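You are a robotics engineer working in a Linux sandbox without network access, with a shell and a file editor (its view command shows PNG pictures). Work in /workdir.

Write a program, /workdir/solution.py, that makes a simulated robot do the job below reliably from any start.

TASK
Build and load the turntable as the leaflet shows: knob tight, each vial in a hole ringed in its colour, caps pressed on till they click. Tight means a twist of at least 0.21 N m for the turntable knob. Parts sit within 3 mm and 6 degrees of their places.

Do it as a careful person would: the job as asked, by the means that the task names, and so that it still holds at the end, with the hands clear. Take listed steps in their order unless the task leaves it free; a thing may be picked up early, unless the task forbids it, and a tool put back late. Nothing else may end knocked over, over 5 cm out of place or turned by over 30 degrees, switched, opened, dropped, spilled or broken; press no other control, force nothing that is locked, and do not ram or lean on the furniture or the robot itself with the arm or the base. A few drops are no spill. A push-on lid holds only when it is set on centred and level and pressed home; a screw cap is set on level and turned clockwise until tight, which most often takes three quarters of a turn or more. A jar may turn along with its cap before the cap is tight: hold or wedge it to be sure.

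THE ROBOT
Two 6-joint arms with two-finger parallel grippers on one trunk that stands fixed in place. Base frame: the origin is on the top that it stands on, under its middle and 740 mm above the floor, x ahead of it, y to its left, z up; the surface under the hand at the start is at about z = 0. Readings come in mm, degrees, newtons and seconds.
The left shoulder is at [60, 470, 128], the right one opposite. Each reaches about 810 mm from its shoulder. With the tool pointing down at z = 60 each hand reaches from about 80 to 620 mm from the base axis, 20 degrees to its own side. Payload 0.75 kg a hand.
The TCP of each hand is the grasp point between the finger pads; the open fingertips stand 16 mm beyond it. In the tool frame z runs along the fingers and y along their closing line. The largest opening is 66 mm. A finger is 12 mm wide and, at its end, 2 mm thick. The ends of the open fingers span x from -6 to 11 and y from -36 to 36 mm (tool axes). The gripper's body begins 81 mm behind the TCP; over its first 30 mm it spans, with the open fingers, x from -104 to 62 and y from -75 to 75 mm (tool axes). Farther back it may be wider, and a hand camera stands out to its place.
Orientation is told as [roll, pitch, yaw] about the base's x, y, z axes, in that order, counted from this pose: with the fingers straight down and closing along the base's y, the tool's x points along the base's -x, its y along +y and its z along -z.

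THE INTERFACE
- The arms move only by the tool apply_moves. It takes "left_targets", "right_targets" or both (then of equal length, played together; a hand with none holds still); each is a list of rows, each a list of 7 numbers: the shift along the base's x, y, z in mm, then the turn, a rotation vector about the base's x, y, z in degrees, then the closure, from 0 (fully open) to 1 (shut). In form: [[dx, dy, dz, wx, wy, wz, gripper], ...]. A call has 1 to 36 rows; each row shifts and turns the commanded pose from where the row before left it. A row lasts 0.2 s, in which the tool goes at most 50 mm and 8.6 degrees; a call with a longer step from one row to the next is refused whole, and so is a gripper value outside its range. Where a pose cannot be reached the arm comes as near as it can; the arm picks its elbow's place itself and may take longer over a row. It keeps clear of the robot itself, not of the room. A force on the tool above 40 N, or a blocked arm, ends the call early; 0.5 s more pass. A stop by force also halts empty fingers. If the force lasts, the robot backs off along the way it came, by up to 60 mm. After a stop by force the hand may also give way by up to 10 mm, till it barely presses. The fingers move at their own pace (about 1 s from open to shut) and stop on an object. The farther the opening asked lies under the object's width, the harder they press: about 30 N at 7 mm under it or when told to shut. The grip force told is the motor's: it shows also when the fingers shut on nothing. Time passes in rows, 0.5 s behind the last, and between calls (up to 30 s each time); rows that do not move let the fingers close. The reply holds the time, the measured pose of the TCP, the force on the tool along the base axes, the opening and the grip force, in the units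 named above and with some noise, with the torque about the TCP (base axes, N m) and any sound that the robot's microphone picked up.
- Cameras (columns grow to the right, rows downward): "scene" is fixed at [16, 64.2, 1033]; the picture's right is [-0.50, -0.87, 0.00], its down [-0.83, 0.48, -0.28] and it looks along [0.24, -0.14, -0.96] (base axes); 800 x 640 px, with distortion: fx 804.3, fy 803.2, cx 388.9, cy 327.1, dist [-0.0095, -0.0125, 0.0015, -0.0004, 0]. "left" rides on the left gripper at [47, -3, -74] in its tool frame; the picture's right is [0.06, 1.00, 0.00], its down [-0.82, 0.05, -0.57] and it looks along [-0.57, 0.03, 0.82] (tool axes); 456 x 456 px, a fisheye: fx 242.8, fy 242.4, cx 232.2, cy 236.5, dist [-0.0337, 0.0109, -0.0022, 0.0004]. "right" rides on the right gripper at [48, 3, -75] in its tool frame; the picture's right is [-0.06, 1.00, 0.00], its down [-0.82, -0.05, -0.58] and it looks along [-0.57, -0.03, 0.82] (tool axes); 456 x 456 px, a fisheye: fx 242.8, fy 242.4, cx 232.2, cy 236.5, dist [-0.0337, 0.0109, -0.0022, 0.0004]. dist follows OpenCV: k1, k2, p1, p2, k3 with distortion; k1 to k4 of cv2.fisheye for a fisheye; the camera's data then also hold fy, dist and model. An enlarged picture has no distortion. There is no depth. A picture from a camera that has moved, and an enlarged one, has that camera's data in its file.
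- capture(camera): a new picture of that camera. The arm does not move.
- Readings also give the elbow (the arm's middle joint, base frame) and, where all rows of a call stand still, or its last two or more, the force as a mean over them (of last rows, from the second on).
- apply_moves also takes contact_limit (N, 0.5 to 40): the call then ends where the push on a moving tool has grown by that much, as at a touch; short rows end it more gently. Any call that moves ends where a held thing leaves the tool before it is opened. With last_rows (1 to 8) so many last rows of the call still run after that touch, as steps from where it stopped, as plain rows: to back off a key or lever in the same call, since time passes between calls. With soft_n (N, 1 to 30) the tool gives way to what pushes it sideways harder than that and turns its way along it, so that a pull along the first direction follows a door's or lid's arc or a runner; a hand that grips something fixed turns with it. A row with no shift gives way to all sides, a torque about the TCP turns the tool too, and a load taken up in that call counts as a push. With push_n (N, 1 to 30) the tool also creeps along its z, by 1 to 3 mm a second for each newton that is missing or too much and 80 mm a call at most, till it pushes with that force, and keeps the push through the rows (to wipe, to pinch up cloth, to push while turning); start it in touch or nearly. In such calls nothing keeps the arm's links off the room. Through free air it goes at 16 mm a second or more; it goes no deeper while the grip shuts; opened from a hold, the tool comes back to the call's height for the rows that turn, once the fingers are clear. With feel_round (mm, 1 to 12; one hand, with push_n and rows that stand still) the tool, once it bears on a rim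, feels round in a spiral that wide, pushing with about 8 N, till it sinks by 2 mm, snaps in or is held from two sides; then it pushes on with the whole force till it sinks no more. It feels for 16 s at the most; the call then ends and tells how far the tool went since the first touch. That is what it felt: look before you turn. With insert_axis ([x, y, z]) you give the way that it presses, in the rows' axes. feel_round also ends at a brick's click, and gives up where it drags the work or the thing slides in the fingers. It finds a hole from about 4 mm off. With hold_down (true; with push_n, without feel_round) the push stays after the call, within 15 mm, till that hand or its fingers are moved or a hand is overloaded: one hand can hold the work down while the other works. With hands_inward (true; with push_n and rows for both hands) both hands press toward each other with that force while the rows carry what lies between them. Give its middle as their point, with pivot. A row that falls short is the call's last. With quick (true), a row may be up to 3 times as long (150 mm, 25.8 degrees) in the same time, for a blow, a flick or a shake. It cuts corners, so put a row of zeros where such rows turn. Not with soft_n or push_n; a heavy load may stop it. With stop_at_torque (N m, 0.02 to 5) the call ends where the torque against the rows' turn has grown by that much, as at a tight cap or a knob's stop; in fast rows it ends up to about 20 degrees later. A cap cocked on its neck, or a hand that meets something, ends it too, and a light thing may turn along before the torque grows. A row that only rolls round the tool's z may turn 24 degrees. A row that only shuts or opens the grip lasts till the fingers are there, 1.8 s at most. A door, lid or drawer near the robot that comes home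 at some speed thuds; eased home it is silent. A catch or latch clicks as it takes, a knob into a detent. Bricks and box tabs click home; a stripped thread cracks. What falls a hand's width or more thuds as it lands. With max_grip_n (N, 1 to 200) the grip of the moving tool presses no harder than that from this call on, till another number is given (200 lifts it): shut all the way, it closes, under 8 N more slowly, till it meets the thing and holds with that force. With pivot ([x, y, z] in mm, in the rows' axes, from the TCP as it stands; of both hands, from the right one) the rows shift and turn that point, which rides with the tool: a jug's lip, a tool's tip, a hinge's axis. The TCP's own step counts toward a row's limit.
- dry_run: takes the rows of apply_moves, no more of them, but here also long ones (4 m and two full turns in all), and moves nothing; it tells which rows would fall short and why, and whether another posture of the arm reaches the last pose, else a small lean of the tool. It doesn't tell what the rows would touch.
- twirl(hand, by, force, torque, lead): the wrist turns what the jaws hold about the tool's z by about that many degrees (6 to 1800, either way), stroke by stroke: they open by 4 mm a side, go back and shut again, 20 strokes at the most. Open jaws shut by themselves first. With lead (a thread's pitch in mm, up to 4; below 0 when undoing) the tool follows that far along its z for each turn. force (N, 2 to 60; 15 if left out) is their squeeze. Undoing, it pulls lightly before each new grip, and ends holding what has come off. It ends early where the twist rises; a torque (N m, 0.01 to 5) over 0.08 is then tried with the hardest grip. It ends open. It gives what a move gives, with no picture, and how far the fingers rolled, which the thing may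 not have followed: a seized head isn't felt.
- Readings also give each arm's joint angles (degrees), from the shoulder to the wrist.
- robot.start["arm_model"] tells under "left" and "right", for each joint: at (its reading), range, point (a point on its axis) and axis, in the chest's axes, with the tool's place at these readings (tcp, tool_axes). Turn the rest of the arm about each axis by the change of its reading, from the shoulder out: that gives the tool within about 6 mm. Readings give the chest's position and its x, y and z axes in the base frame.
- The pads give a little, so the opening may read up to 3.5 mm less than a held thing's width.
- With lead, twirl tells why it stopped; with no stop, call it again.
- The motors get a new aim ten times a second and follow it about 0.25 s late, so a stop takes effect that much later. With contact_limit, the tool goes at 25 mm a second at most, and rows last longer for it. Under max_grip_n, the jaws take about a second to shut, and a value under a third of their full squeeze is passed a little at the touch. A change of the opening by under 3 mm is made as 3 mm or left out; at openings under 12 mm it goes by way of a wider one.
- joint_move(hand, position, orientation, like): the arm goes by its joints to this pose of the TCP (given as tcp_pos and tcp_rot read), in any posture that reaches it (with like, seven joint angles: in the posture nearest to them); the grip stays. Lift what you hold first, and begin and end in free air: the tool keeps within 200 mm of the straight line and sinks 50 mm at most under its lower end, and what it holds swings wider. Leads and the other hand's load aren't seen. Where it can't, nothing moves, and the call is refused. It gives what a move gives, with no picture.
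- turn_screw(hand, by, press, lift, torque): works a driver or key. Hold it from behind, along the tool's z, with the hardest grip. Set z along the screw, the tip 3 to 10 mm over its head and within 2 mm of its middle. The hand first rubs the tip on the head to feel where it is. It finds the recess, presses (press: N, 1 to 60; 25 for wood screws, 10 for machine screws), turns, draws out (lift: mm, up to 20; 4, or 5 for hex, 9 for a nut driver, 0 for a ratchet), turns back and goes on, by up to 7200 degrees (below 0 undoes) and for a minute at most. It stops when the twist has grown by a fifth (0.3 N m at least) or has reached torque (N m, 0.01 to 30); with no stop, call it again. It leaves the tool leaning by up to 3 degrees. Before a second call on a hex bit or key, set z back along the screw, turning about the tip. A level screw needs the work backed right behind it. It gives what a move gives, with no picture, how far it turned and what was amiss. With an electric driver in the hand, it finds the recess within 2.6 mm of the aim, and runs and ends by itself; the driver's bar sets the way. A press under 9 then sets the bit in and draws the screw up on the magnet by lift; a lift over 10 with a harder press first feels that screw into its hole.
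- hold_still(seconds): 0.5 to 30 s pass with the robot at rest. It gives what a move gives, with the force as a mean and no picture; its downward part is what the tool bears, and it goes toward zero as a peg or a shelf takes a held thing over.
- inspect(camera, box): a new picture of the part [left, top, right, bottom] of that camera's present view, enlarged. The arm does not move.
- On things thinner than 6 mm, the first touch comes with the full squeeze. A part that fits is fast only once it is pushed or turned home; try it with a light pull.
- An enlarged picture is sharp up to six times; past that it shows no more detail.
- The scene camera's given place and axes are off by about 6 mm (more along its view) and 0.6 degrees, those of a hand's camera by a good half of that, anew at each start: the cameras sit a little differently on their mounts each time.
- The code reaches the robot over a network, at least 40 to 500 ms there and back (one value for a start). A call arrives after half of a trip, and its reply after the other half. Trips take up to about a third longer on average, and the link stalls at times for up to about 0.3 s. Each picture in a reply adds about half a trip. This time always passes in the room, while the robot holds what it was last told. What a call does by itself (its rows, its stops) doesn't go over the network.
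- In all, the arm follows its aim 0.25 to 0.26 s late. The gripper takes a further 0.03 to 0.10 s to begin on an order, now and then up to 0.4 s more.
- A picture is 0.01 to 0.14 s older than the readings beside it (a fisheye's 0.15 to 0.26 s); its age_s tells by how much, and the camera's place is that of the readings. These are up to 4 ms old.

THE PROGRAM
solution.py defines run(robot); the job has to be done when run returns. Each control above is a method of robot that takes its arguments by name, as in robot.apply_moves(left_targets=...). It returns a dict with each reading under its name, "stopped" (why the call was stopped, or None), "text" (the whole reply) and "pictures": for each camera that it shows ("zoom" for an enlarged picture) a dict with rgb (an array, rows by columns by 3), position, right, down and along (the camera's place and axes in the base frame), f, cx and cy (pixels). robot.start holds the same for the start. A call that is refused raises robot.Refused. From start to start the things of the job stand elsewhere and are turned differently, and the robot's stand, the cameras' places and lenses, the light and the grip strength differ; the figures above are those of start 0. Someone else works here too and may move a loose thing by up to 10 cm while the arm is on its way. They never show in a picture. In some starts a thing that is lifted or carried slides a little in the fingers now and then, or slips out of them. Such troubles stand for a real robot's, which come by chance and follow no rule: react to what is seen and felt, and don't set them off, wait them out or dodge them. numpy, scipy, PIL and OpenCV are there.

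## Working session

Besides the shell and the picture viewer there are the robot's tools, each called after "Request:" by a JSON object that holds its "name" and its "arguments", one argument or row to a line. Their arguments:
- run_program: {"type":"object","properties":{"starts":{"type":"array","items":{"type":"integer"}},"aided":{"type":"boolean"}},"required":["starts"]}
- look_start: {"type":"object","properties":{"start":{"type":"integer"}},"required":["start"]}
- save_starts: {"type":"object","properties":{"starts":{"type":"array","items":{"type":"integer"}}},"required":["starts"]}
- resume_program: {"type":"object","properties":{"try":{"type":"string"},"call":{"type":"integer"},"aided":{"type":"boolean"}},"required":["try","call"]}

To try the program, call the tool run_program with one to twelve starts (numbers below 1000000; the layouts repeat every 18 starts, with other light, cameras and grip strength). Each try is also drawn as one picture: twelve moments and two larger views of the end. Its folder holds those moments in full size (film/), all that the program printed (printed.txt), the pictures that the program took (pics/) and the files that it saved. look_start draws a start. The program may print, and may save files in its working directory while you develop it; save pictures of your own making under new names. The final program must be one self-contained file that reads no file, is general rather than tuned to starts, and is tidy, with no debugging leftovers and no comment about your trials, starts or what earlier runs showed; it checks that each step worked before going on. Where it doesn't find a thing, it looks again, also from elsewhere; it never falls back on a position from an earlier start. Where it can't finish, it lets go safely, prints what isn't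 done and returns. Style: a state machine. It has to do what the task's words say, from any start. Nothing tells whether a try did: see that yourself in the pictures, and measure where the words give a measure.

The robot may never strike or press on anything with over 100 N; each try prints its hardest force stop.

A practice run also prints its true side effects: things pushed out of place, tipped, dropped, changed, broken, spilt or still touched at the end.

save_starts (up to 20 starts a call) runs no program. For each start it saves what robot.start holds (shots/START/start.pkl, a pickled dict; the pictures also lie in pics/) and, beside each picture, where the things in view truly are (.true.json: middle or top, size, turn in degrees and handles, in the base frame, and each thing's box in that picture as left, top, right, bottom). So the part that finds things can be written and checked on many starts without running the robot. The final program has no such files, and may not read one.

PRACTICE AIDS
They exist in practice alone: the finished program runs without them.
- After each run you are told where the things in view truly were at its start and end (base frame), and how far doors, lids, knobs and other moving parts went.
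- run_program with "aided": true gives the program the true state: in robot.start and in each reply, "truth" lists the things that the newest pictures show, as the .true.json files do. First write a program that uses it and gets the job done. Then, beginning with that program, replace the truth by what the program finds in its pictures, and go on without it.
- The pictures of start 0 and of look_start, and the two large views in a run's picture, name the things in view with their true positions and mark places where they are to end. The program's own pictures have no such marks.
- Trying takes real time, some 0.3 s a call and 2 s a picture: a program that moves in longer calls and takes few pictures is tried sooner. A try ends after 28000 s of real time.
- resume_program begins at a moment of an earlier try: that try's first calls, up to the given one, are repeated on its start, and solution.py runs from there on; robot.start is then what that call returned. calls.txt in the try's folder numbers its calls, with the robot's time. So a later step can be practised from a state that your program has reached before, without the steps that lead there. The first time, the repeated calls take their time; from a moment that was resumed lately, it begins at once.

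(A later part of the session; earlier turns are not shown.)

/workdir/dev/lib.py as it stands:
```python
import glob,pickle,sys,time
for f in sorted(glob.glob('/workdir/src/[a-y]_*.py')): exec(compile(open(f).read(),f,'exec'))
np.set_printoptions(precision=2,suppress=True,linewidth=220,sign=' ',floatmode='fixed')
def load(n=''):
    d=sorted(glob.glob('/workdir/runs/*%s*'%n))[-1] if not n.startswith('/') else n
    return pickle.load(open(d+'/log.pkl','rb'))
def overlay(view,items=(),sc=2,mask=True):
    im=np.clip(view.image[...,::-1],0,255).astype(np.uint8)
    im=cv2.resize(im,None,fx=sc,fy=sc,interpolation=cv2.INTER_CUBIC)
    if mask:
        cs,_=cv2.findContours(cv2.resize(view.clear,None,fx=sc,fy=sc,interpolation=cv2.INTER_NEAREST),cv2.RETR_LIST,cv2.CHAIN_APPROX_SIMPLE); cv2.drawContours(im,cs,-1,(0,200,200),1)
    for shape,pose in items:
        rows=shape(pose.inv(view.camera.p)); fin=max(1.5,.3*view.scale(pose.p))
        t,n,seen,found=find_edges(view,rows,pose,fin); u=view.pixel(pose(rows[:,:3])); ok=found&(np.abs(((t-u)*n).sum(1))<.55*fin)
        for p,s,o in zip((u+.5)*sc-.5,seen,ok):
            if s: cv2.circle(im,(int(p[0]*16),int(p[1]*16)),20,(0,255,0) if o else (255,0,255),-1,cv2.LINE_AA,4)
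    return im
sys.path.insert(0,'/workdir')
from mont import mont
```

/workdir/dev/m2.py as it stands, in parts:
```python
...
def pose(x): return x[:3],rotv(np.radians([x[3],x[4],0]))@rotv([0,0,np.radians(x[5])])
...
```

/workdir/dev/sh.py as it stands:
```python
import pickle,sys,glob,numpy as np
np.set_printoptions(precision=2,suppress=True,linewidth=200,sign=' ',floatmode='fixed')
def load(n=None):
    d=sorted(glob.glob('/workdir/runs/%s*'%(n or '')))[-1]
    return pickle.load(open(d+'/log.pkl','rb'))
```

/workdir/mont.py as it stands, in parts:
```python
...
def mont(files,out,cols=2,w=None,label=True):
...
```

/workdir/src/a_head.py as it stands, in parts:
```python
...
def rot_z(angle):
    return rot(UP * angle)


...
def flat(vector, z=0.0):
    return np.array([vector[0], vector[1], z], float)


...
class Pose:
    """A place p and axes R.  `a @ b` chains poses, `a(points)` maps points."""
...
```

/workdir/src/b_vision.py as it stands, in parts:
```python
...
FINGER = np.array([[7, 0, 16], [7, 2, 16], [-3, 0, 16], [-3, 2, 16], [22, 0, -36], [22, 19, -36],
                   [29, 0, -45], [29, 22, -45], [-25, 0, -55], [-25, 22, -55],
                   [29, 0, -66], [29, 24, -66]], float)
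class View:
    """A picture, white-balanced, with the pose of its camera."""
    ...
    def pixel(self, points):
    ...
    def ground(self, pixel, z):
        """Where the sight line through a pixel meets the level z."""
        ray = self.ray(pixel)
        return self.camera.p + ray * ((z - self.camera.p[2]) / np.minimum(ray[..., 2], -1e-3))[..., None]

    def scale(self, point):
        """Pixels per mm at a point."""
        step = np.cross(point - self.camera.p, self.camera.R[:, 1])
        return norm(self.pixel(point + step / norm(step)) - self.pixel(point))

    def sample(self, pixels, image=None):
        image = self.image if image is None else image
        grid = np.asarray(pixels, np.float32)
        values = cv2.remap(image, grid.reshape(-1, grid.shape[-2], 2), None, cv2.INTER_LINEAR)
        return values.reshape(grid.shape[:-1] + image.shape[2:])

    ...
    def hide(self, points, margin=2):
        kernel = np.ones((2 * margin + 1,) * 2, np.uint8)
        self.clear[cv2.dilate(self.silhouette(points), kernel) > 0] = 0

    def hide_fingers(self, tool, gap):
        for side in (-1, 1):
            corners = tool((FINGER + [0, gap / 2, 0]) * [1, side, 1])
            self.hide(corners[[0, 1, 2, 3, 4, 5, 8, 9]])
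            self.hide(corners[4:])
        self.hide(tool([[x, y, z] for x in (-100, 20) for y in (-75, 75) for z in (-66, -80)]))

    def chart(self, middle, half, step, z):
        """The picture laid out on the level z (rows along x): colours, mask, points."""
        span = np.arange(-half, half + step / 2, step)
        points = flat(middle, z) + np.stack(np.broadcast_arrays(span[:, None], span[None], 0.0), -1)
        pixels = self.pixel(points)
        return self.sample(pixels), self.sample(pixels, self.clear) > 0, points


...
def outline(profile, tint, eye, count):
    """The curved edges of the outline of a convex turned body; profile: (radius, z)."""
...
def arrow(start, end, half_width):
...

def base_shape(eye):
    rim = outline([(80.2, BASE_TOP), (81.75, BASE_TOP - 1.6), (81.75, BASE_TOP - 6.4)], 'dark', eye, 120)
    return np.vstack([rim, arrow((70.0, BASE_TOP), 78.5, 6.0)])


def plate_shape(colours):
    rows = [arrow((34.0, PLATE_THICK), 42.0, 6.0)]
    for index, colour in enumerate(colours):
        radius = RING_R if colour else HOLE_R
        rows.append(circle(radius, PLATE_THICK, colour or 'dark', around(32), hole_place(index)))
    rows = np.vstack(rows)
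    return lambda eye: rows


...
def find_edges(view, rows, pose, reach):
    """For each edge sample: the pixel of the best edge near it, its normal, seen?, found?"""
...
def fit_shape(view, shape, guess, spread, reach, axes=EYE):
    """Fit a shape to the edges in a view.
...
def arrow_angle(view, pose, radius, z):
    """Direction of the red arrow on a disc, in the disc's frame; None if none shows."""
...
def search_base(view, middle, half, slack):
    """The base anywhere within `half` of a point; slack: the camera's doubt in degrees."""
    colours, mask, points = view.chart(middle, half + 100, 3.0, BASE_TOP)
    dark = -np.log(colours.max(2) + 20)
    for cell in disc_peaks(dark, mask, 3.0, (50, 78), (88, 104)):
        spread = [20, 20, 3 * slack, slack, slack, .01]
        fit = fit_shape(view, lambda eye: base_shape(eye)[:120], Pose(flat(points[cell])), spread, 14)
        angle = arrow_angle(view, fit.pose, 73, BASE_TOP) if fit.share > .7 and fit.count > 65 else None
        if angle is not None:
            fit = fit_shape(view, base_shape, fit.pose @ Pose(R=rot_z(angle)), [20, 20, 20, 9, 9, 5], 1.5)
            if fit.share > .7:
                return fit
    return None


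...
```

```bash
cd /workdir && cat dev/core0.py && cat dev/e5.py && cat dev/m3.py
```

```text
import numpy as np, cv2, pickle, time, os
from scipy.spatial.transform import Rotation as Rot
DOWN = np.diag([-1.0, 1.0, -1.0])
JOINTS = [0, 1, 3, 4, 5, 6]
def rotv(w):
    return cv2.Rodrigues(np.asarray(w, float))[0]
def logv(R):
    return Rot.from_matrix(R).as_rotvec()
def tool_rot(rpy):
    return Rot.from_euler('xyz', rpy, degrees=True).as_matrix() @ DOWN
class Chain:
    def __init__(self, start, hand):
        m = start['arm_model'][hand]
        o = np.array(start['chest position'], float)
        self.q0 = np.radians(np.array(m['at'])[JOINTS])
        self.lim = np.radians(np.array(m['range'])[JOINTS])
        self.pt = np.array(m['point'])[JOINTS] + o
        ax = np.array(m['axis'])[JOINTS]
        self.ax = ax / np.linalg.norm(ax, axis=1)[:, None]
        self.p0 = np.array(m['tcp']) + o
        u, _, vt = np.linalg.svd(np.array(m['tool_axes']).T)
        self.R0 = u @ vt
    def fk(self, q, jac=False):
        R, t = np.eye(3), np.zeros(3)
        ax, pt = [], []
        for a, p, d in zip(self.ax, self.pt, q - self.q0):
            ax.append(R @ a); pt.append(R @ p + t)
            r = rotv(a * d)
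            t = t + R @ (p - r @ p)
            R = R @ r
        p = R @ self.p0 + t
        if not jac:
            return p, R @ self.R0
        ax, pt = np.array(ax), np.array(pt)
        return p, R @ self.R0, np.vstack([np.cross(ax, p - pt).T, ax.T])
    def ik(self, p, R, q):
        q = np.array(q, float)
        W = np.array([1, 1, 1, 200, 200, 200.])
        for _ in range(60):
            pp, RR, J = self.fk(q, True)
            e = np.r_[p - pp, logv(R @ RR.T)] * W
            if np.abs(e).max() < 1e-3: break
            J = J * W[:, None]
            d = np.linalg.solve(J.T @ J + np.eye(6) * 4, J.T @ e)
            q = np.clip(q + d / max(1, np.abs(d).max() / 0.3), self.lim[:, 0], self.lim[:, 1])
        return q, np.abs(e).max()
LOG = []
class Arm:
    def __init__(self, robot, hand):
        self.robot, self.h = robot, hand
        self.k = Chain(robot.start, hand)
        self.take(robot.start)
        self.cp, self.cR = self.p.copy(), self.R.copy()
        self.g = 0.0
    def take(self, r):
        h = self.h
        self.r = r
        self.p = np.array(r[h + '_tcp_pos'], float); self.R = tool_rot(r[h + '_tcp_rot'])
        self.qr = np.radians(np.array(r[h + '_joint angles'])[JOINTS])
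        self.q = self.k.ik(self.p, self.R, self.qr)[0]
        self.F = np.array(r[h + '_contact_force']); self.T = np.array(r[h + '_wrist_torque']); self.gap = r[h + '_finger_gap']
    def rows(self, p, R, g=None, step=40, turn=8, n=None):
        if g is not None: self.g = g
        d = np.array(p, float) - self.cp; w = np.degrees(logv(R @ self.cR.T))
        n = n or int(max(1, np.ceil(np.linalg.norm(d) / step), np.ceil(np.linalg.norm(w) / turn)))
        self.cp, self.cR = np.array(p, float), R
        return [[*map(float, d / n), *map(float, w / n), float(self.g)]] * n
    def send(self, rows, tag='', **kw):
        r = self.robot.apply_moves(**{self.h + '_targets': rows}, **kw)
        self.take(r); self.log(tag, kw=kw, rows=rows)
        return r
    def log(self, tag, **kw):
        LOG.append(dict(tag=tag, h=self.h, cp=self.cp, cR=self.cR, p=self.p, R=self.R, q=self.q, qr=self.qr, qc=self.k.ik(self.cp, self.cR, self.q)[0], F=self.F, T=self.T, t=self.r['t'], gap=self.gap, text=self.r['text'], stopped=self.r['stopped'], **kw))
    def go(self, p, R=DOWN, g=None, hold=0, step=40, n=None, tag='', **kw):
        rows = self.rows(p, R, g, step, n=n)
        return self.send(rows + [[0, 0, 0, 0, 0, 0, float(self.g)]] * hold, tag, **kw)
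    def still(self, s, tag='still'):
        self.take(self.robot.hold_still(seconds=s)); self.log(tag)
    def shot(self, box=None, tag='', cam=None):
        cam = cam or self.h
        r = self.robot.inspect(camera=cam, box=[int(b) for b in box]) if box is not None else self.robot.capture(camera=cam)
        p = r['pictures']['zoom' if box is not None else cam]
        LOG.append(dict(tag='pic', name=tag, h=self.h, cam=cam, pic=p, truth=r.get('truth'), p=self.p, R=self.R, q=self.q))
        return p
def dump(robot):
    pickle.dump((robot.start, LOG), open('log.pkl', 'wb'))
def truth(r, name):
    return [np.array(t['centre']) for t in r['truth'] if name in t['name']]
def yawR(deg):
    return rotv([0, 0, np.radians(deg)]) @ DOWN
def leanR(yaw, lean): return rotv([0,0,np.radians(yaw)]) @ rotv([0,-np.radians(lean),0]) @ DOWN
def run(robot):
    A = {h: Arm(robot, h) for h in ('left','right')}
    def jm(a, P, yaw=0, lean=0):
        R = leanR(yaw, lean); rpy = Rot.from_matrix(R @ DOWN).as_euler('xyz', degrees=True)
        q = a.k.ik(np.array(P,float), R, np.radians([40,0,100,0,80,40]))[0]
        like = list(map(float,np.insert(np.degrees(q), 2, 0)))
        try:
            r = robot.joint_move(hand=a.h, position=list(map(float,P)), orientation=list(map(float,rpy)), like=like)
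        except robot.Refused as e:
            print(P, yaw, lean, str(e)[:150]); return False
        a.take(r); a.cp = np.array(P,float); a.cR = R; a.log('jm'); a.still(1); return True
    L, R = A['left'], A['right']
    jm(L, [260, 380, 260])
    for P, yaw, lean in (([330,-60,200],0,0),([330,-60,170],70,0),([300,-60,170],-50,15),([380,-110,170],30,-20),([430,-160,230],0,0),([440,-380,230],0,0),([250,-360,230],0,0),([190,-170,230],0,0),([130,-240,230],130,0)):
        if jm(R, P, yaw, lean): R.shot(None, 'sweep')
    R.shot([110,130,350,300], 'fingers')
    jm(R, [260,-380,260])
    for P, yaw, lean in (([360,200,200],0,0),([360,200,170],-70,0),([320,200,170],50,15),([380,140,170],-30,-20),([400,100,230],0,0),([200,190,230],0,0),([130,240,230],-130,0)):
        if jm(L, P, yaw, lean): L.shot(None, 'sweep')
    L.shot([110,130,350,300], 'fingers')
    jm(L, [260, 380, 260])
    L.shot(None, 'scene', 'scene')
    dump(robot)
from vis0 import *
from sh import *
from core0 import Chain
from scipy.optimize import least_squares
st,L=load('005'); D=pickle.load(open('cal14.pkl','rb'))
k=Chain(st,'left')
M=[(R.T@(c-p),R.T@Rc) for q,c,Rc,_,_,p,R in D]
print(np.array([m[0] for m in M]).T)
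mp=np.mean([m[0] for m in M],0); mR=ortho(np.mean([m[1] for m in M],0)); print(mp,mR)
def grav(q):
    p,R,J=k.fk(q,True); w=p-R[:,2]*120
    a=J[3:].T; t=np.zeros(6)
    Jw=J[:3].T+np.cross(a,w-p)
    return Jw[:,2]/400
def res(x,mode):
    r=[]
    for q,c,Rc,(pc,pR),_,p,R in D:
        oc=Rc.T@(pc-c); oR=Rc.T@pR
        P,RR=k.fk(q+np.radians(x[:6])+np.radians(x[15:21])*grav(q)*mode)
        cc=P+RR@(mp+x[6:9]); cR=RR@rotv(np.radians(x[9:12]))@mR
        W=cc+cR@oc; WR=cR@oR@rotv([0,0,-np.radians(x[14])])
        r.append(np.r_[W-[x[12],x[13],4],np.degrees(logv(WR))*3])
    return np.r_[np.concatenate(r),x[:6]/10,x[6:9]/10,x[9:12],x[15:]/10,(x[12]-249)/1,(x[13]-293)/1,(x[14]-8)/1]
for mode in (0,1):
    x0=np.zeros(21); x0[12:15]=249,293,8
    s=least_squares(res,x0,args=(mode,)); print(s.x); print(s.fun[:6*len(D)].reshape(-1,6).T/np.array([1,1,1,3,3,3])[:,None])
```

View /workdir/start0/pics/000_scene.png

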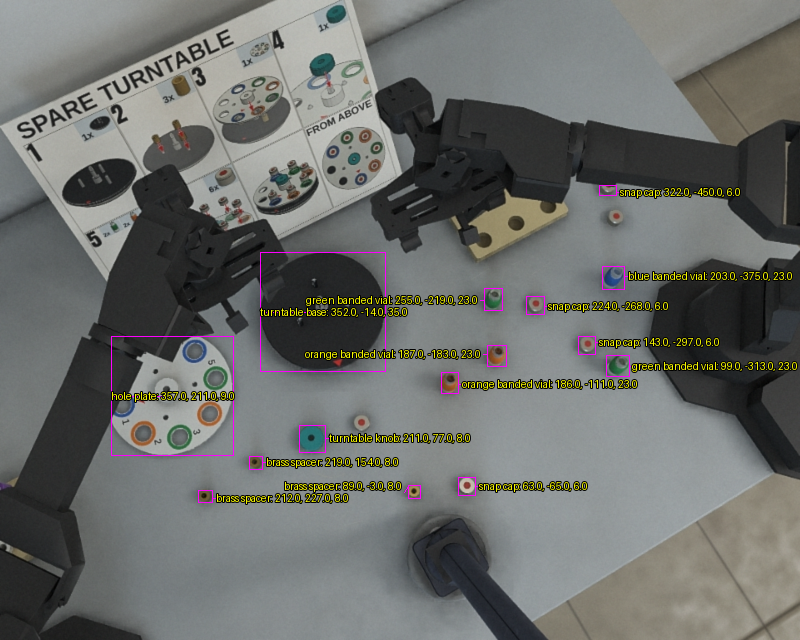

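```bash
cd /workdir && ls runs/002_start9/pics runs/003_start9/pics | head -80; cat dev/vis0.py; cat dev/sh.py; cat mont.py
```

```text
runs/002_start9/pics:
000_left.json
000_left.png
000_right.json
000_right.png
000_scene.json
000_scene.png
001_zoom.json
001_zoom.png
002_zoom.json
002_zoom.png
003_zoom.json
003_zoom.png
004_zoom.json
004_zoom.png
005_zoom.json
005_zoom.png
006_zoom.json
006_zoom.png
007_zoom.json
007_zoom.png
008_zoom.json
008_zoom.png
009_zoom.json
009_zoom.png
010_zoom.json
010_zoom.png
011_zoom.json
011_zoom.png
012_zoom.json
012_zoom.png

runs/003_start9/pics:
000_left.json
000_left.png
000_right.json
000_right.png
000_scene.json
000_scene.png
002_right.json
002_right.png
004_right.json
004_right.png
005_zoom.json
005_zoom.png
006_zoom.json
006_zoom.png
009_zoom.json
009_zoom.png
010_right.json
010_right.png
029_left.json
029_left.png
030_zoom.json
030_zoom.png
import numpy as np, cv2, json
from scipy.spatial.transform import Rotation as Rot
from scipy.ndimage import map_coordinates
def rotv(w): return cv2.Rodrigues(np.asarray(w, float))[0]
def logv(R): return Rot.from_matrix(R).as_rotvec()
def ortho(M):
    u,_,vt=np.linalg.svd(M); return u@vt
class View:
    def __init__(s,p):
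        s.rgb=p['rgb']; s.c=np.array(p['position'],float); s.R=ortho(np.array([p['right'],p['down'],p['along']],float).T)
        s.f=np.array([p['f'],p.get('fy',p['f'])]); s.pp=np.array([p['cx'],p['cy']]); s.model=p.get('model'); s.d=np.array(p.get('dist',[0]*5),float)
        s.img=s.rgb.astype(np.float32)
    def pxc(s,X):
        if s.model=='fisheye':
            r=np.hypot(X[...,0],X[...,1])+1e-9; t=np.arctan2(r,X[...,2]); t2=t*t; k=s.d
            return X[...,:2]*(t*(1+t2*(k[0]+t2*(k[1]+t2*(k[2]+t2*k[3]))))/r)[...,None]*s.f+s.pp
        x=X[...,:2]/X[...,2:]
        if s.model=='radial':
            k=s.d; r2=(x*x).sum(-1); a,b=x[...,0],x[...,1]; g=1+r2*(k[0]+r2*(k[1]+r2*k[4]))
            x=np.stack([a*g+2*k[2]*a*b+k[3]*(r2+2*a*a),b*g+k[2]*(r2+2*b*b)+2*k[3]*a*b],-1)
        return x*s.f+s.pp
    def px(s,P): return s.pxc((np.asarray(P,float)-s.c)@s.R)
def loadpic(f):
    p=json.load(open(f+'.json')); p['rgb']=cv2.imread(f+'.png')[...,::-1].copy(); return p
def circ(c,r,n=40,a0=0,a1=360):
    a=np.radians(np.linspace(a0,a1,n,endpoint=False))
    e=np.stack([np.cos(a),np.sin(a),0*a],1)
    return np.array(c)+r*e, np.stack([-e[:,1],e[:,0],0*a],1)
def search(v,uv,nrm,rng):
    t=np.arange(-rng,rng+.01,.5)
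    g=uv[:,None]+t[None,:,None]*nrm[:,None]
    pr=cv2.remap(v.img,g[...,0].astype(np.float32),g[...,1].astype(np.float32),cv2.INTER_LINEAR,borderMode=cv2.BORDER_REPLICATE)
    d=np.linalg.norm(pr[:,4:]-pr[:,:-4],axis=2); tt=t[2:-2]
    k=np.clip(d.argmax(1),1,d.shape[1]-2); i=np.arange(len(k))
    a,b,c=d[i,k-1],d[i,k],d[i,k+1]
    off=tt[k]+.5*np.clip(.5*(a-c)/(a-2*b+c-1e-6),-1,1)
    H,W=v.img.shape[:2]
    ok=(b>10)&(uv[:,0]>2)&(uv[:,1]>2)&(uv[:,0]<W-3)&(uv[:,1]<H-3)
    return off,ok
def fit(views,model,x,ranges,prior=None):
    from scipy.optimize import least_squares
    x=np.array(x,float)
    for rng in ranges:
        obs=[]
        for i,v in enumerate(views):
            P,T=model(x,i); uv=v.px(P); d=v.px(P+.01*T)-uv; n=np.stack([d[:,1],-d[:,0]],1); n/=np.linalg.norm(n,axis=1)[:,None]
            off,ok=search(v,uv,n,rng); obs.append((uv+off[:,None]*n,n,ok))
        def res(x):
            r=[((v.px(model(x,i)[0])-o[0])*o[1]).sum(1)[o[2]] for i,(v,o) in enumerate(zip(views,obs))]
            return np.concatenate(r+([prior(x)] if prior else []))
        s=least_squares(res,x,loss='cauchy',f_scale=max(.3,rng/8),x_scale='jac',max_nfev=12); x=s.x
    return x,np.median(np.abs(s.fun))
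def draw(v,P,sc=2,im=None,col=(0,0,255)):
    if im is None: im=cv2.resize(v.rgb[...,::-1],None,fx=sc,fy=sc,interpolation=cv2.INTER_CUBIC)
    for u in (v.px(P)+.5)*sc-.5:
        if np.all(np.abs(u)<5000): cv2.circle(im,(int(u[0]*16),int(u[1]*16)),12,col,-1,cv2.LINE_AA,4)
    return im
def rect(v,c,R,half,res):
    g=np.arange(-half,half+1e-6,1/res); X,Y=np.meshgrid(g,-g)
    P=c+X[...,None]*R[:,0]+Y[...,None]*R[:,1]; uv=v.px(P).astype(np.float32)
    return cv2.remap(v.rgb[...,::-1].copy(),uv[...,0],uv[...,1],cv2.INTER_CUBIC)
import pickle,sys,glob,numpy as np
np.set_printoptions(precision=2,suppress=True,linewidth=200,sign=' ',floatmode='fixed')
def load(n=None):
    d=sorted(glob.glob('/workdir/runs/%s*'%(n or '')))[-1]
    return pickle.load(open(d+'/log.pkl','rb'))
import cv2, numpy as np, sys
def mont(files,out,cols=2,w=None,label=True):
    ims=[cv2.imread(f) if isinstance(f,str) else f for f in files]
    if w: ims=[cv2.resize(i,(w,int(i.shape[0]*w/i.shape[1])),interpolation=cv2.INTER_AREA if w<i.shape[1] else cv2.INTER_CUBIC) for i in ims]
    H=max(i.shape[0] for i in ims); W=max(i.shape[1] for i in ims)
    rows=(len(ims)+cols-1)//cols
    o=np.zeros((rows*H,cols*W,3),np.uint8)
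    for k,i in enumerate(ims):
        o[k//cols*H:k//cols*H+i.shape[0],k%cols*W:k%cols*W+i.shape[1]]=i
        if label and isinstance(files[k],str): cv2.putText(o,files[k].split('/')[-1][:-4],(k%cols*W+3,k//cols*H+14),0,0.5,(0,255,255),1)
    cv2.imwrite(out,o)
if __name__=='__main__':
    mont(sys.argv[4:],sys.argv[1],int(sys.argv[2]),int(sys.argv[3]) or None)
```

```bash
cd /workdir/dev && cat > t2.py <<'EOF'
from lib import *
import json
def loadpic(f):
    p=json.load(open(f+'.json')); p['rgb']=cv2.imread(f+'.png')[...,::-1].copy(); return p
ims=[]
v=View(loadpic('../runs/002_start9/pics/001_zoom'))
ims.append(overlay(v,[],1))
for d in ['008_start0','008_start13']:
    st,L=load(d)
    for l in L:
        if l['tag']!='pic' or l['name']!='sweep': continue
        v=View(l['pic']); v.hide_fingers(Pose(l['p'],l['R']),66)
        b=search_base(v,[300,0],250,5)
        if b and b.count>110:
            g=np.arange(-20,20,.1); P=b.pose(np.stack(np.broadcast_arrays(70+g[None],-g[:,None],25.),-1))
            im=np.clip(v.sample(v.pixel(P))[...,::-1]*1.5,0,255).astype(np.uint8).copy()
            for k in range(0,400,50): cv2.line(im,(k,0),(k,8),(0,255,255)); cv2.line(im,(0,k),(8,k),(0,255,255))
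            ims.append(im)
mont(ims[1:7],'../v/a.png',3)
cv2.imwrite('../v/b.png',ims[0])
EOF
python3 t2.py
```

```text
(no output)
```

View /workdir/v/a.png

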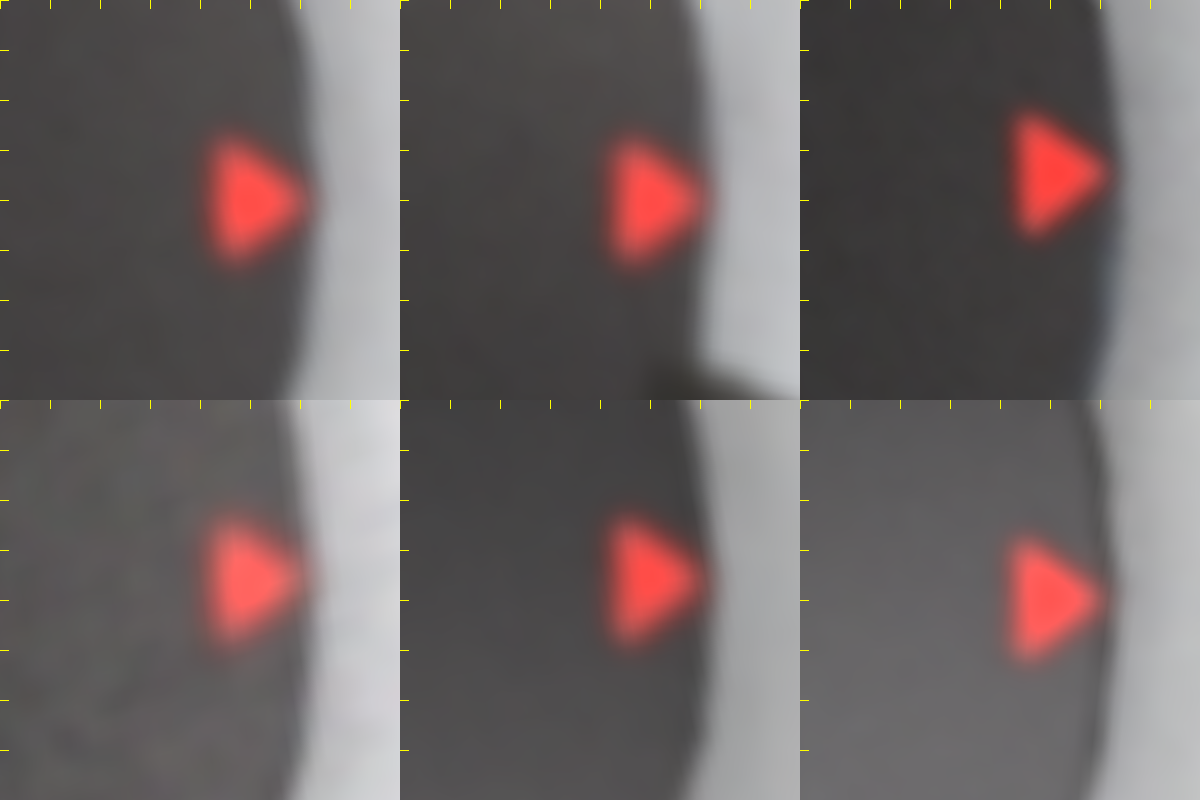

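View /workdir/v/b.png

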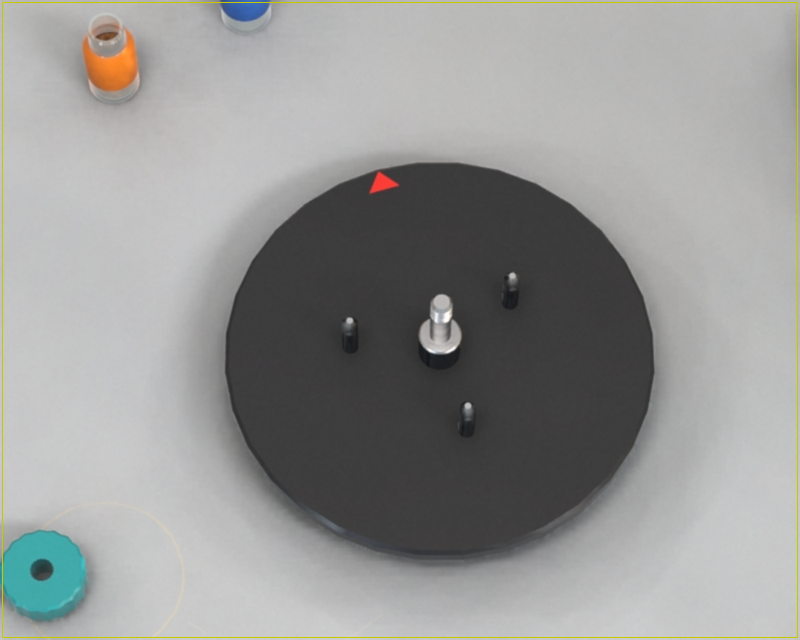

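```bash
cd /workdir/dev && sed -i 's/arrow((70.0, BASE_TOP), 78.5, 6.0)/arrow((72.0, BASE_TOP), 80.3, 6.0)/' ../src/b_vision.py && cat >> lib.py <<'EOF'
import json
def loadpic(f):
    p=json.load(open(f+'.json')); p['rgb']=cv2.imread(f+'.png')[...,::-1].copy(); return p
EOF
cat > t2.py <<'EOF'
from lib import *
v=View(loadpic('../runs/002_start9/pics/001_zoom'))
c=v.ground([440,355],25)
f=fit_shape(v,lambda e:base_shape(e)[:120],Pose(flat(c)),[20,20,20,1,1,.01],5)
a=arrow_angle(v,f.pose,75,25); print(a)
f=fit_shape(v,base_shape,f.pose@Pose(R=rot_z(a)),[20,20,20,1,1,5],1.5); print(f.pose.p,f.pose.tilt/DEG,f.share,f.count)
rows=outline([(80.2, BASE_TOP), (81.75, BASE_TOP - 1.6), (81.75, BASE_TOP - 6.4)], 'dark', f.pose.inv(v.camera.p), 720)
t,n,s,fo=find_edges(v,rows,f.pose,4); m=((t-v.pixel(f.pose(rows[:,:3])))*n).sum(1)/v.scale(f.pose.p)
F=np.fft.rfft(m)/360; k=np.argsort(-np.abs(F))[:6]; print(k,np.abs(F[k]),np.angle(F[k]))
ims=[overlay(v,[(base_shape,f.pose)],1)]
for n in ('004_right','005_zoom','006_zoom','009_zoom','010_right'):
    ims.append(overlay(View(loadpic('../runs/003_start9/pics/'+n)),[],1))
mont(ims[1:],'../v/a.png',3)
EOF
python3 t2.py
```

```text
0.24434609527920614
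[308.54 -32.03 -15.12] 0.44877802874893985 0.7971014492753623 138
[  3   0   4   6  32   7] [ 0.24  0.22  0.15  0.15  0.15  0.12] [-2.41  3.14  1.30 -1.64 -0.16  1.85]
```

View /workdir/v/a.png

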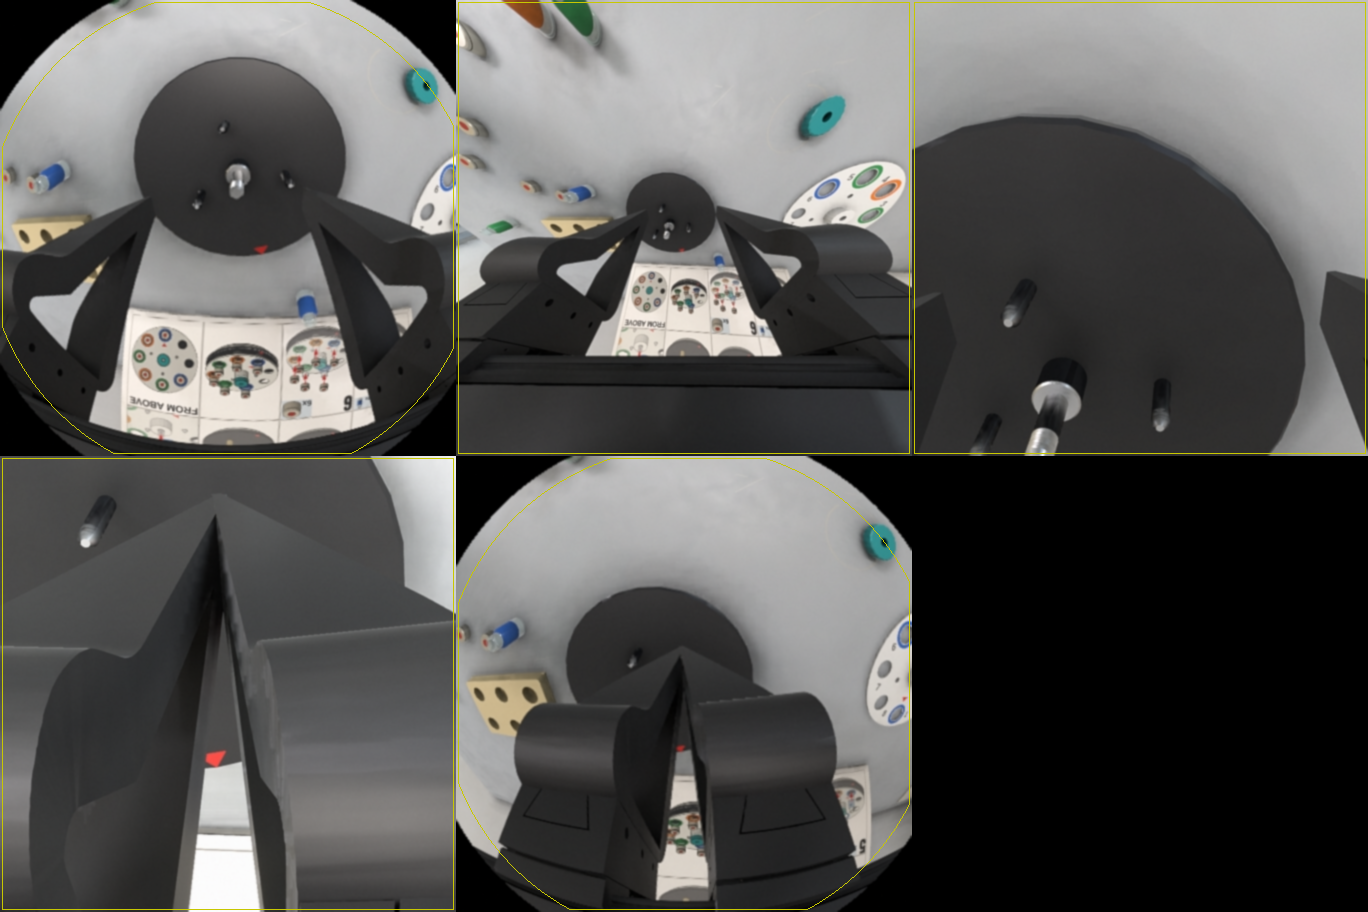

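```bash
cd /workdir/dev && python3 - <<'EOF'
import re
s=open('../src/b_vision.py').read()
old=s[s.index('def base_shape'):s.index('def plate_shape')]
new='''def base_rim(eye):
    return outline([(80.2, BASE_TOP), (81.75, BASE_TOP - 1.6), (81.75, BASE_TOP - 6.4)], 'dark', eye, 128)


def base_shape(eye):
    rim = base_rim(eye)
    rim[:, :2] *= np.tile([1.0028, .9995, .9984, .9995], 32)[:, None]       # the rim has 32 corners
    return np.vstack([rim, arrow((72.0, BASE_TOP), 80.3, 6.0)])


'''
s=s.replace(old,new).replace("lambda eye: base_shape(eye)[:120]","base_rim").replace("fit.pose, 73, BASE_TOP","fit.pose, 75, BASE_TOP")
old=s[s.index('    def hide_fingers'):s.index('    def chart')]
new='''    def hide_fingers(self, tool, gap):
        for side in (-1, 1):
            corners = tool((FINGER + [0, gap / 2, 0]) * [1, side, 1])
            self.hide(corners[[0, 1, 2, 3, 4, 5, 8, 9]])
            self.hide(corners[4:])
        self.hide(tool([[x, y, z] for x in (-100, 0) for y in (-75, 75) for z in (-72, -80)]))

'''
s=s.replace(old,new)
open('../src/b_vision.py','w').write(s)
EOF
python3 t1.py 0
```

```text
r  B [ -5 -16  -4] t2.9 y-0.1 s0.91 n139 0.26
r  B [ -1 -13  -4] t2.8 y0.9 s0.88 n134 0.21
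r  B [ -5 -16  -4] t2.8 y-0.8 s0.95 n146 0.23
r  B [ -5 -13  -1] t2.5 y1.0 s0.93 n114 0.22
r  0.25
r  0.23
r  0.22
r  B [ -4 -16 -13] t1.9 y-1.5 s0.81 n89 0.21
r  0.24
l  P [15 21 -6] t5.0 y-1.8 s0.95 n274 bogogb-- 0.26
l  P [ 9 13 -7] t4.4 y-2.1 s0.93 n274 bogogb-- 0.26
l  P [20 23 -0] t5.1 y-1.7 s0.93 n274 bogogb-- 0.26
l  B [  8  16 -23] t5.5 y-2.0 s0.80 n97 P [12 16 -2] t5.2 y-1.6 s0.94 n255 bogogb-- 0.25
l  B [ 15  20 -20] t5.4 y-0.9 s0.97 n146 P [16 20 -0] t5.2 y-0.7 s0.95 n274 bogogb-- 0.24
l  P [ 26  18   2] t5.0 y-1.6 s0.91 n274 bogogb-- 0.24
l  0.23
8_start0 rB rB rB rB rB lP lP lP lB lP lB lP lP 
_start10 rB rB rP rB rB rP rB lP lP lP lP lP 
_start13 rB rB rB rB rB rB lP lP lP 
_start17 rB rP rB rB rB rB rB rB lP lP lP lP 
8_start2 rB rB rB rB rB rB rB lP lP lP lB lP 
8_start6 rP rB rB lP lP lP lB lP lP 
```

View /workdir/v/a.png

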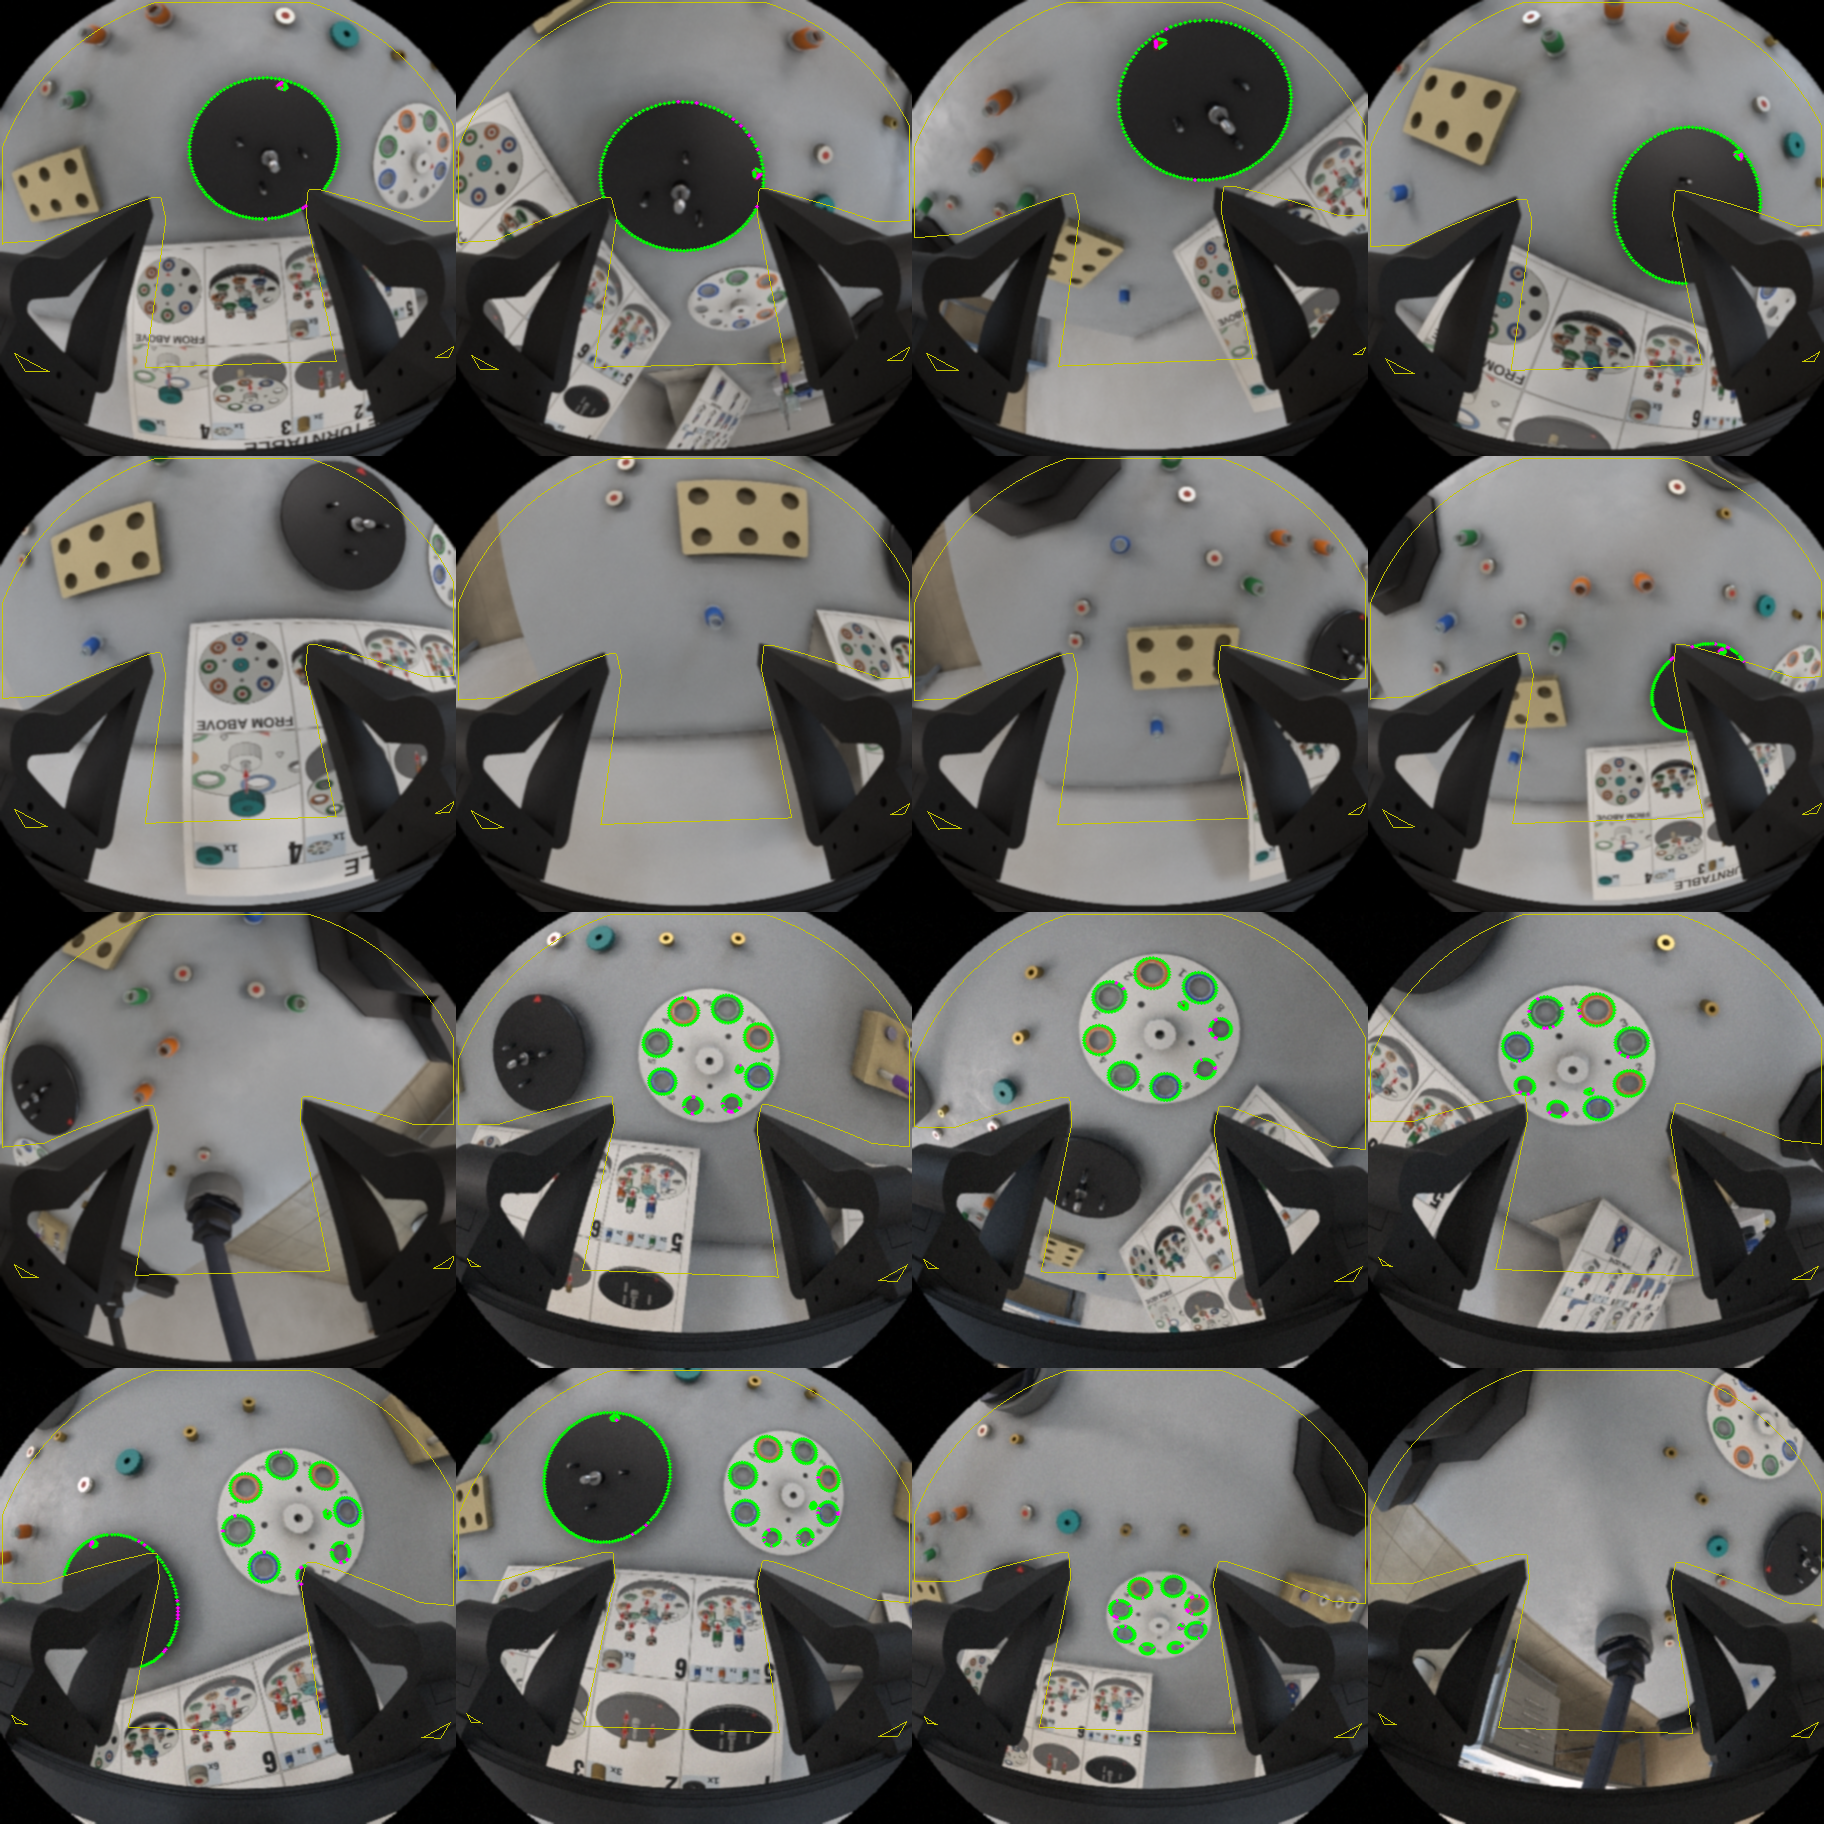

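```bash
cd /workdir/dev && python3 - <<'EOF'
from lib import *
for d in ('008_start0','008_start13'):
    st,L=load(d)
    print(st['chest position'],st['chest axes'])
    for h in ('left','right'):
        m=st['arm_model'][h]
        if d.endswith('t0'):
            for k in m: print(h,k,m[k])
        else: print(m['point'][0],m['axis'][0])
print([k for k in st]); print({k:v for k,v in st['pictures']['left'].items() if k!='rgb'})
print([l for l in L if l['tag']=='jm'][0]['text'])
EOF
```

```text
[0.0, 0.2, 128.1] [[1.0, 0.0, 0.0], [0.0, 1.0, 0.0], [0.0, 0.0, 1.0]]
left at [53.76, 25.77, 0.0, 55.47, -0.06, 99.82, 53.4]
left range [[-175.0, 175.0], [-104.0, 70.0], [0.0, 0.0], [2.0, 178.0], [-175.0, 175.0], [-105.0, 126.0], [-175.0, 175.0]]
left point [[60.0, 470.0, -48.0], [60.0, 470.0, 0.0], [60.0, 470.0, 0.0], [168.8, 321.6, 244.3], [285.7, 162.1, 274.8], [344.1, 82.4, 290.0], [343.1, 84.0, 185.3]]
left axis [[0.0, 0.0, -1.0], [0.8065, 0.5912, 0.0], [0.0, 0.0, 0.0], [0.8065, 0.5912, 0.0], [-0.5843, 0.7971, -0.1523], [0.8064, 0.5914, 0.001], [0.0101, -0.0154, 0.9998]]
left slides [False, False, False, False, False, False, False]
left tcp [342.2, 85.5, 90.3]
left tool_axes [[-0.9999, 0.0052, 0.0094], [0.0053, 0.9999, 0.0154], [-0.0093, 0.0154, -0.9998]]
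right at [50.56, 8.29, 0.0, 81.18, 0.03, 91.47, 50.23]
right range [[-175.0, 175.0], [-104.0, 70.0], [0.0, 0.0], [2.0, 178.0], [-175.0, 175.0], [-105.0, 126.0], [-175.0, 175.0]]
right point [[60.0, -470.0, -48.0], [60.0, -470.0, 0.0], [60.0, -470.0, 0.0], [124.9, -391.1, 288.3], [251.9, -236.6, 290.2], [315.5, -159.4, 291.1], [314.3, -160.7, 186.4]]
right axis [[0.0, 0.0, 1.0], [-0.7723, 0.6352, 0.0], [0.0, 0.0, 0.0], [-0.7723, 0.6352, 0.0], [0.6352, 0.7723, 0.0092], [-0.7723, 0.6352, 0.0005], [-0.0109, -0.0124, -0.9999]]
right slides [False, False, False, False, False, False, False]
right tcp [313.4, -161.9, 91.4]
right tool_axes [[-0.9999, -0.005, 0.0101], [-0.0051, 0.9999, -0.0123], [-0.0101, -0.0123, -0.9999]]
[0.1, 0.0, 128.1] [[1.0, 0.0004, 0.0], [-0.0004, 1.0, 0.0], [0.0, 0.0, 1.0]]
[60.0, 470.0, -48.0] [0.0, 0.0, -1.0]
[60.0, -470.0, -48.0] [0.0, 0.0, 1.0]
['stopped', 'text', 't', 'left_tcp_pos', 'left_tcp_rot', 'left_contact_force', 'left_wrist_torque', 'left_finger_gap', 'left_grasp_force', 'left_joint angles', 'left_elbow', 'right_tcp_pos', 'right_tcp_rot', 'right_contact_force', 'right_wrist_torque', 'right_finger_gap', 'right_grasp_force', 'right_joint angles', 'right_elbow', 'chest position', 'chest axes', 'truth', 'pictures', 'arm_model']
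{'position': array([ 293.50,   85.80,  294.20]), 'right': array([-0.06,  1.00,  0.02]), 'down': array([ 0.82,  0.04,  0.57]), 'along': array([ 0.57,  0.04, -0.82]), 'f': 242.8, 'cx': 232.2, 'cy': 236.5, 'fy': 242.4, 'dist': array([-0.03,  0.01, -0.00,  0.00]), 'model': 'fisheye', 'age_s': 0.217}
t: 1.8
left_tcp_pos: [261.5, 378.5, 257.5]
left_tcp_rot: [0.3, 0.7, -0.1]
left_contact_force: [1.5, -0.3, 0.5]
left_wrist_torque: [0.01, 0.09, 0.0]
left_finger_gap: 66.0
left_grasp_force: 0.1
left_joint angles: [24.4, -25.3, 0.0, 109.1, 0.1, 97.0, 24.3]
left_elbow: [-7.9, 501.0, 425.0]
right_tcp_pos: [269.6, -229.7, 314.5]
right_tcp_rot: [-0.7, 0.4, 0.1]
right_contact_force: [0.4, -0.5, 0.7]
right_wrist_torque: [-0.02, -0.01, 0.0]
right_finger_gap: 66.0
right_grasp_force: 0.0
right_joint angles: [49.0, -5.0, 0.0, 79.1, -0.1, 106.7, 48.9]
right_elbow: [82.1, -445.0, 432.1]
chest position: [0.1, 0.0, 128.1]
chest axes: [[1.0, 0.0001, 0.0], [-0.0001, 1.0, 0.0], [0.0, 0.0, 1.0]]
```

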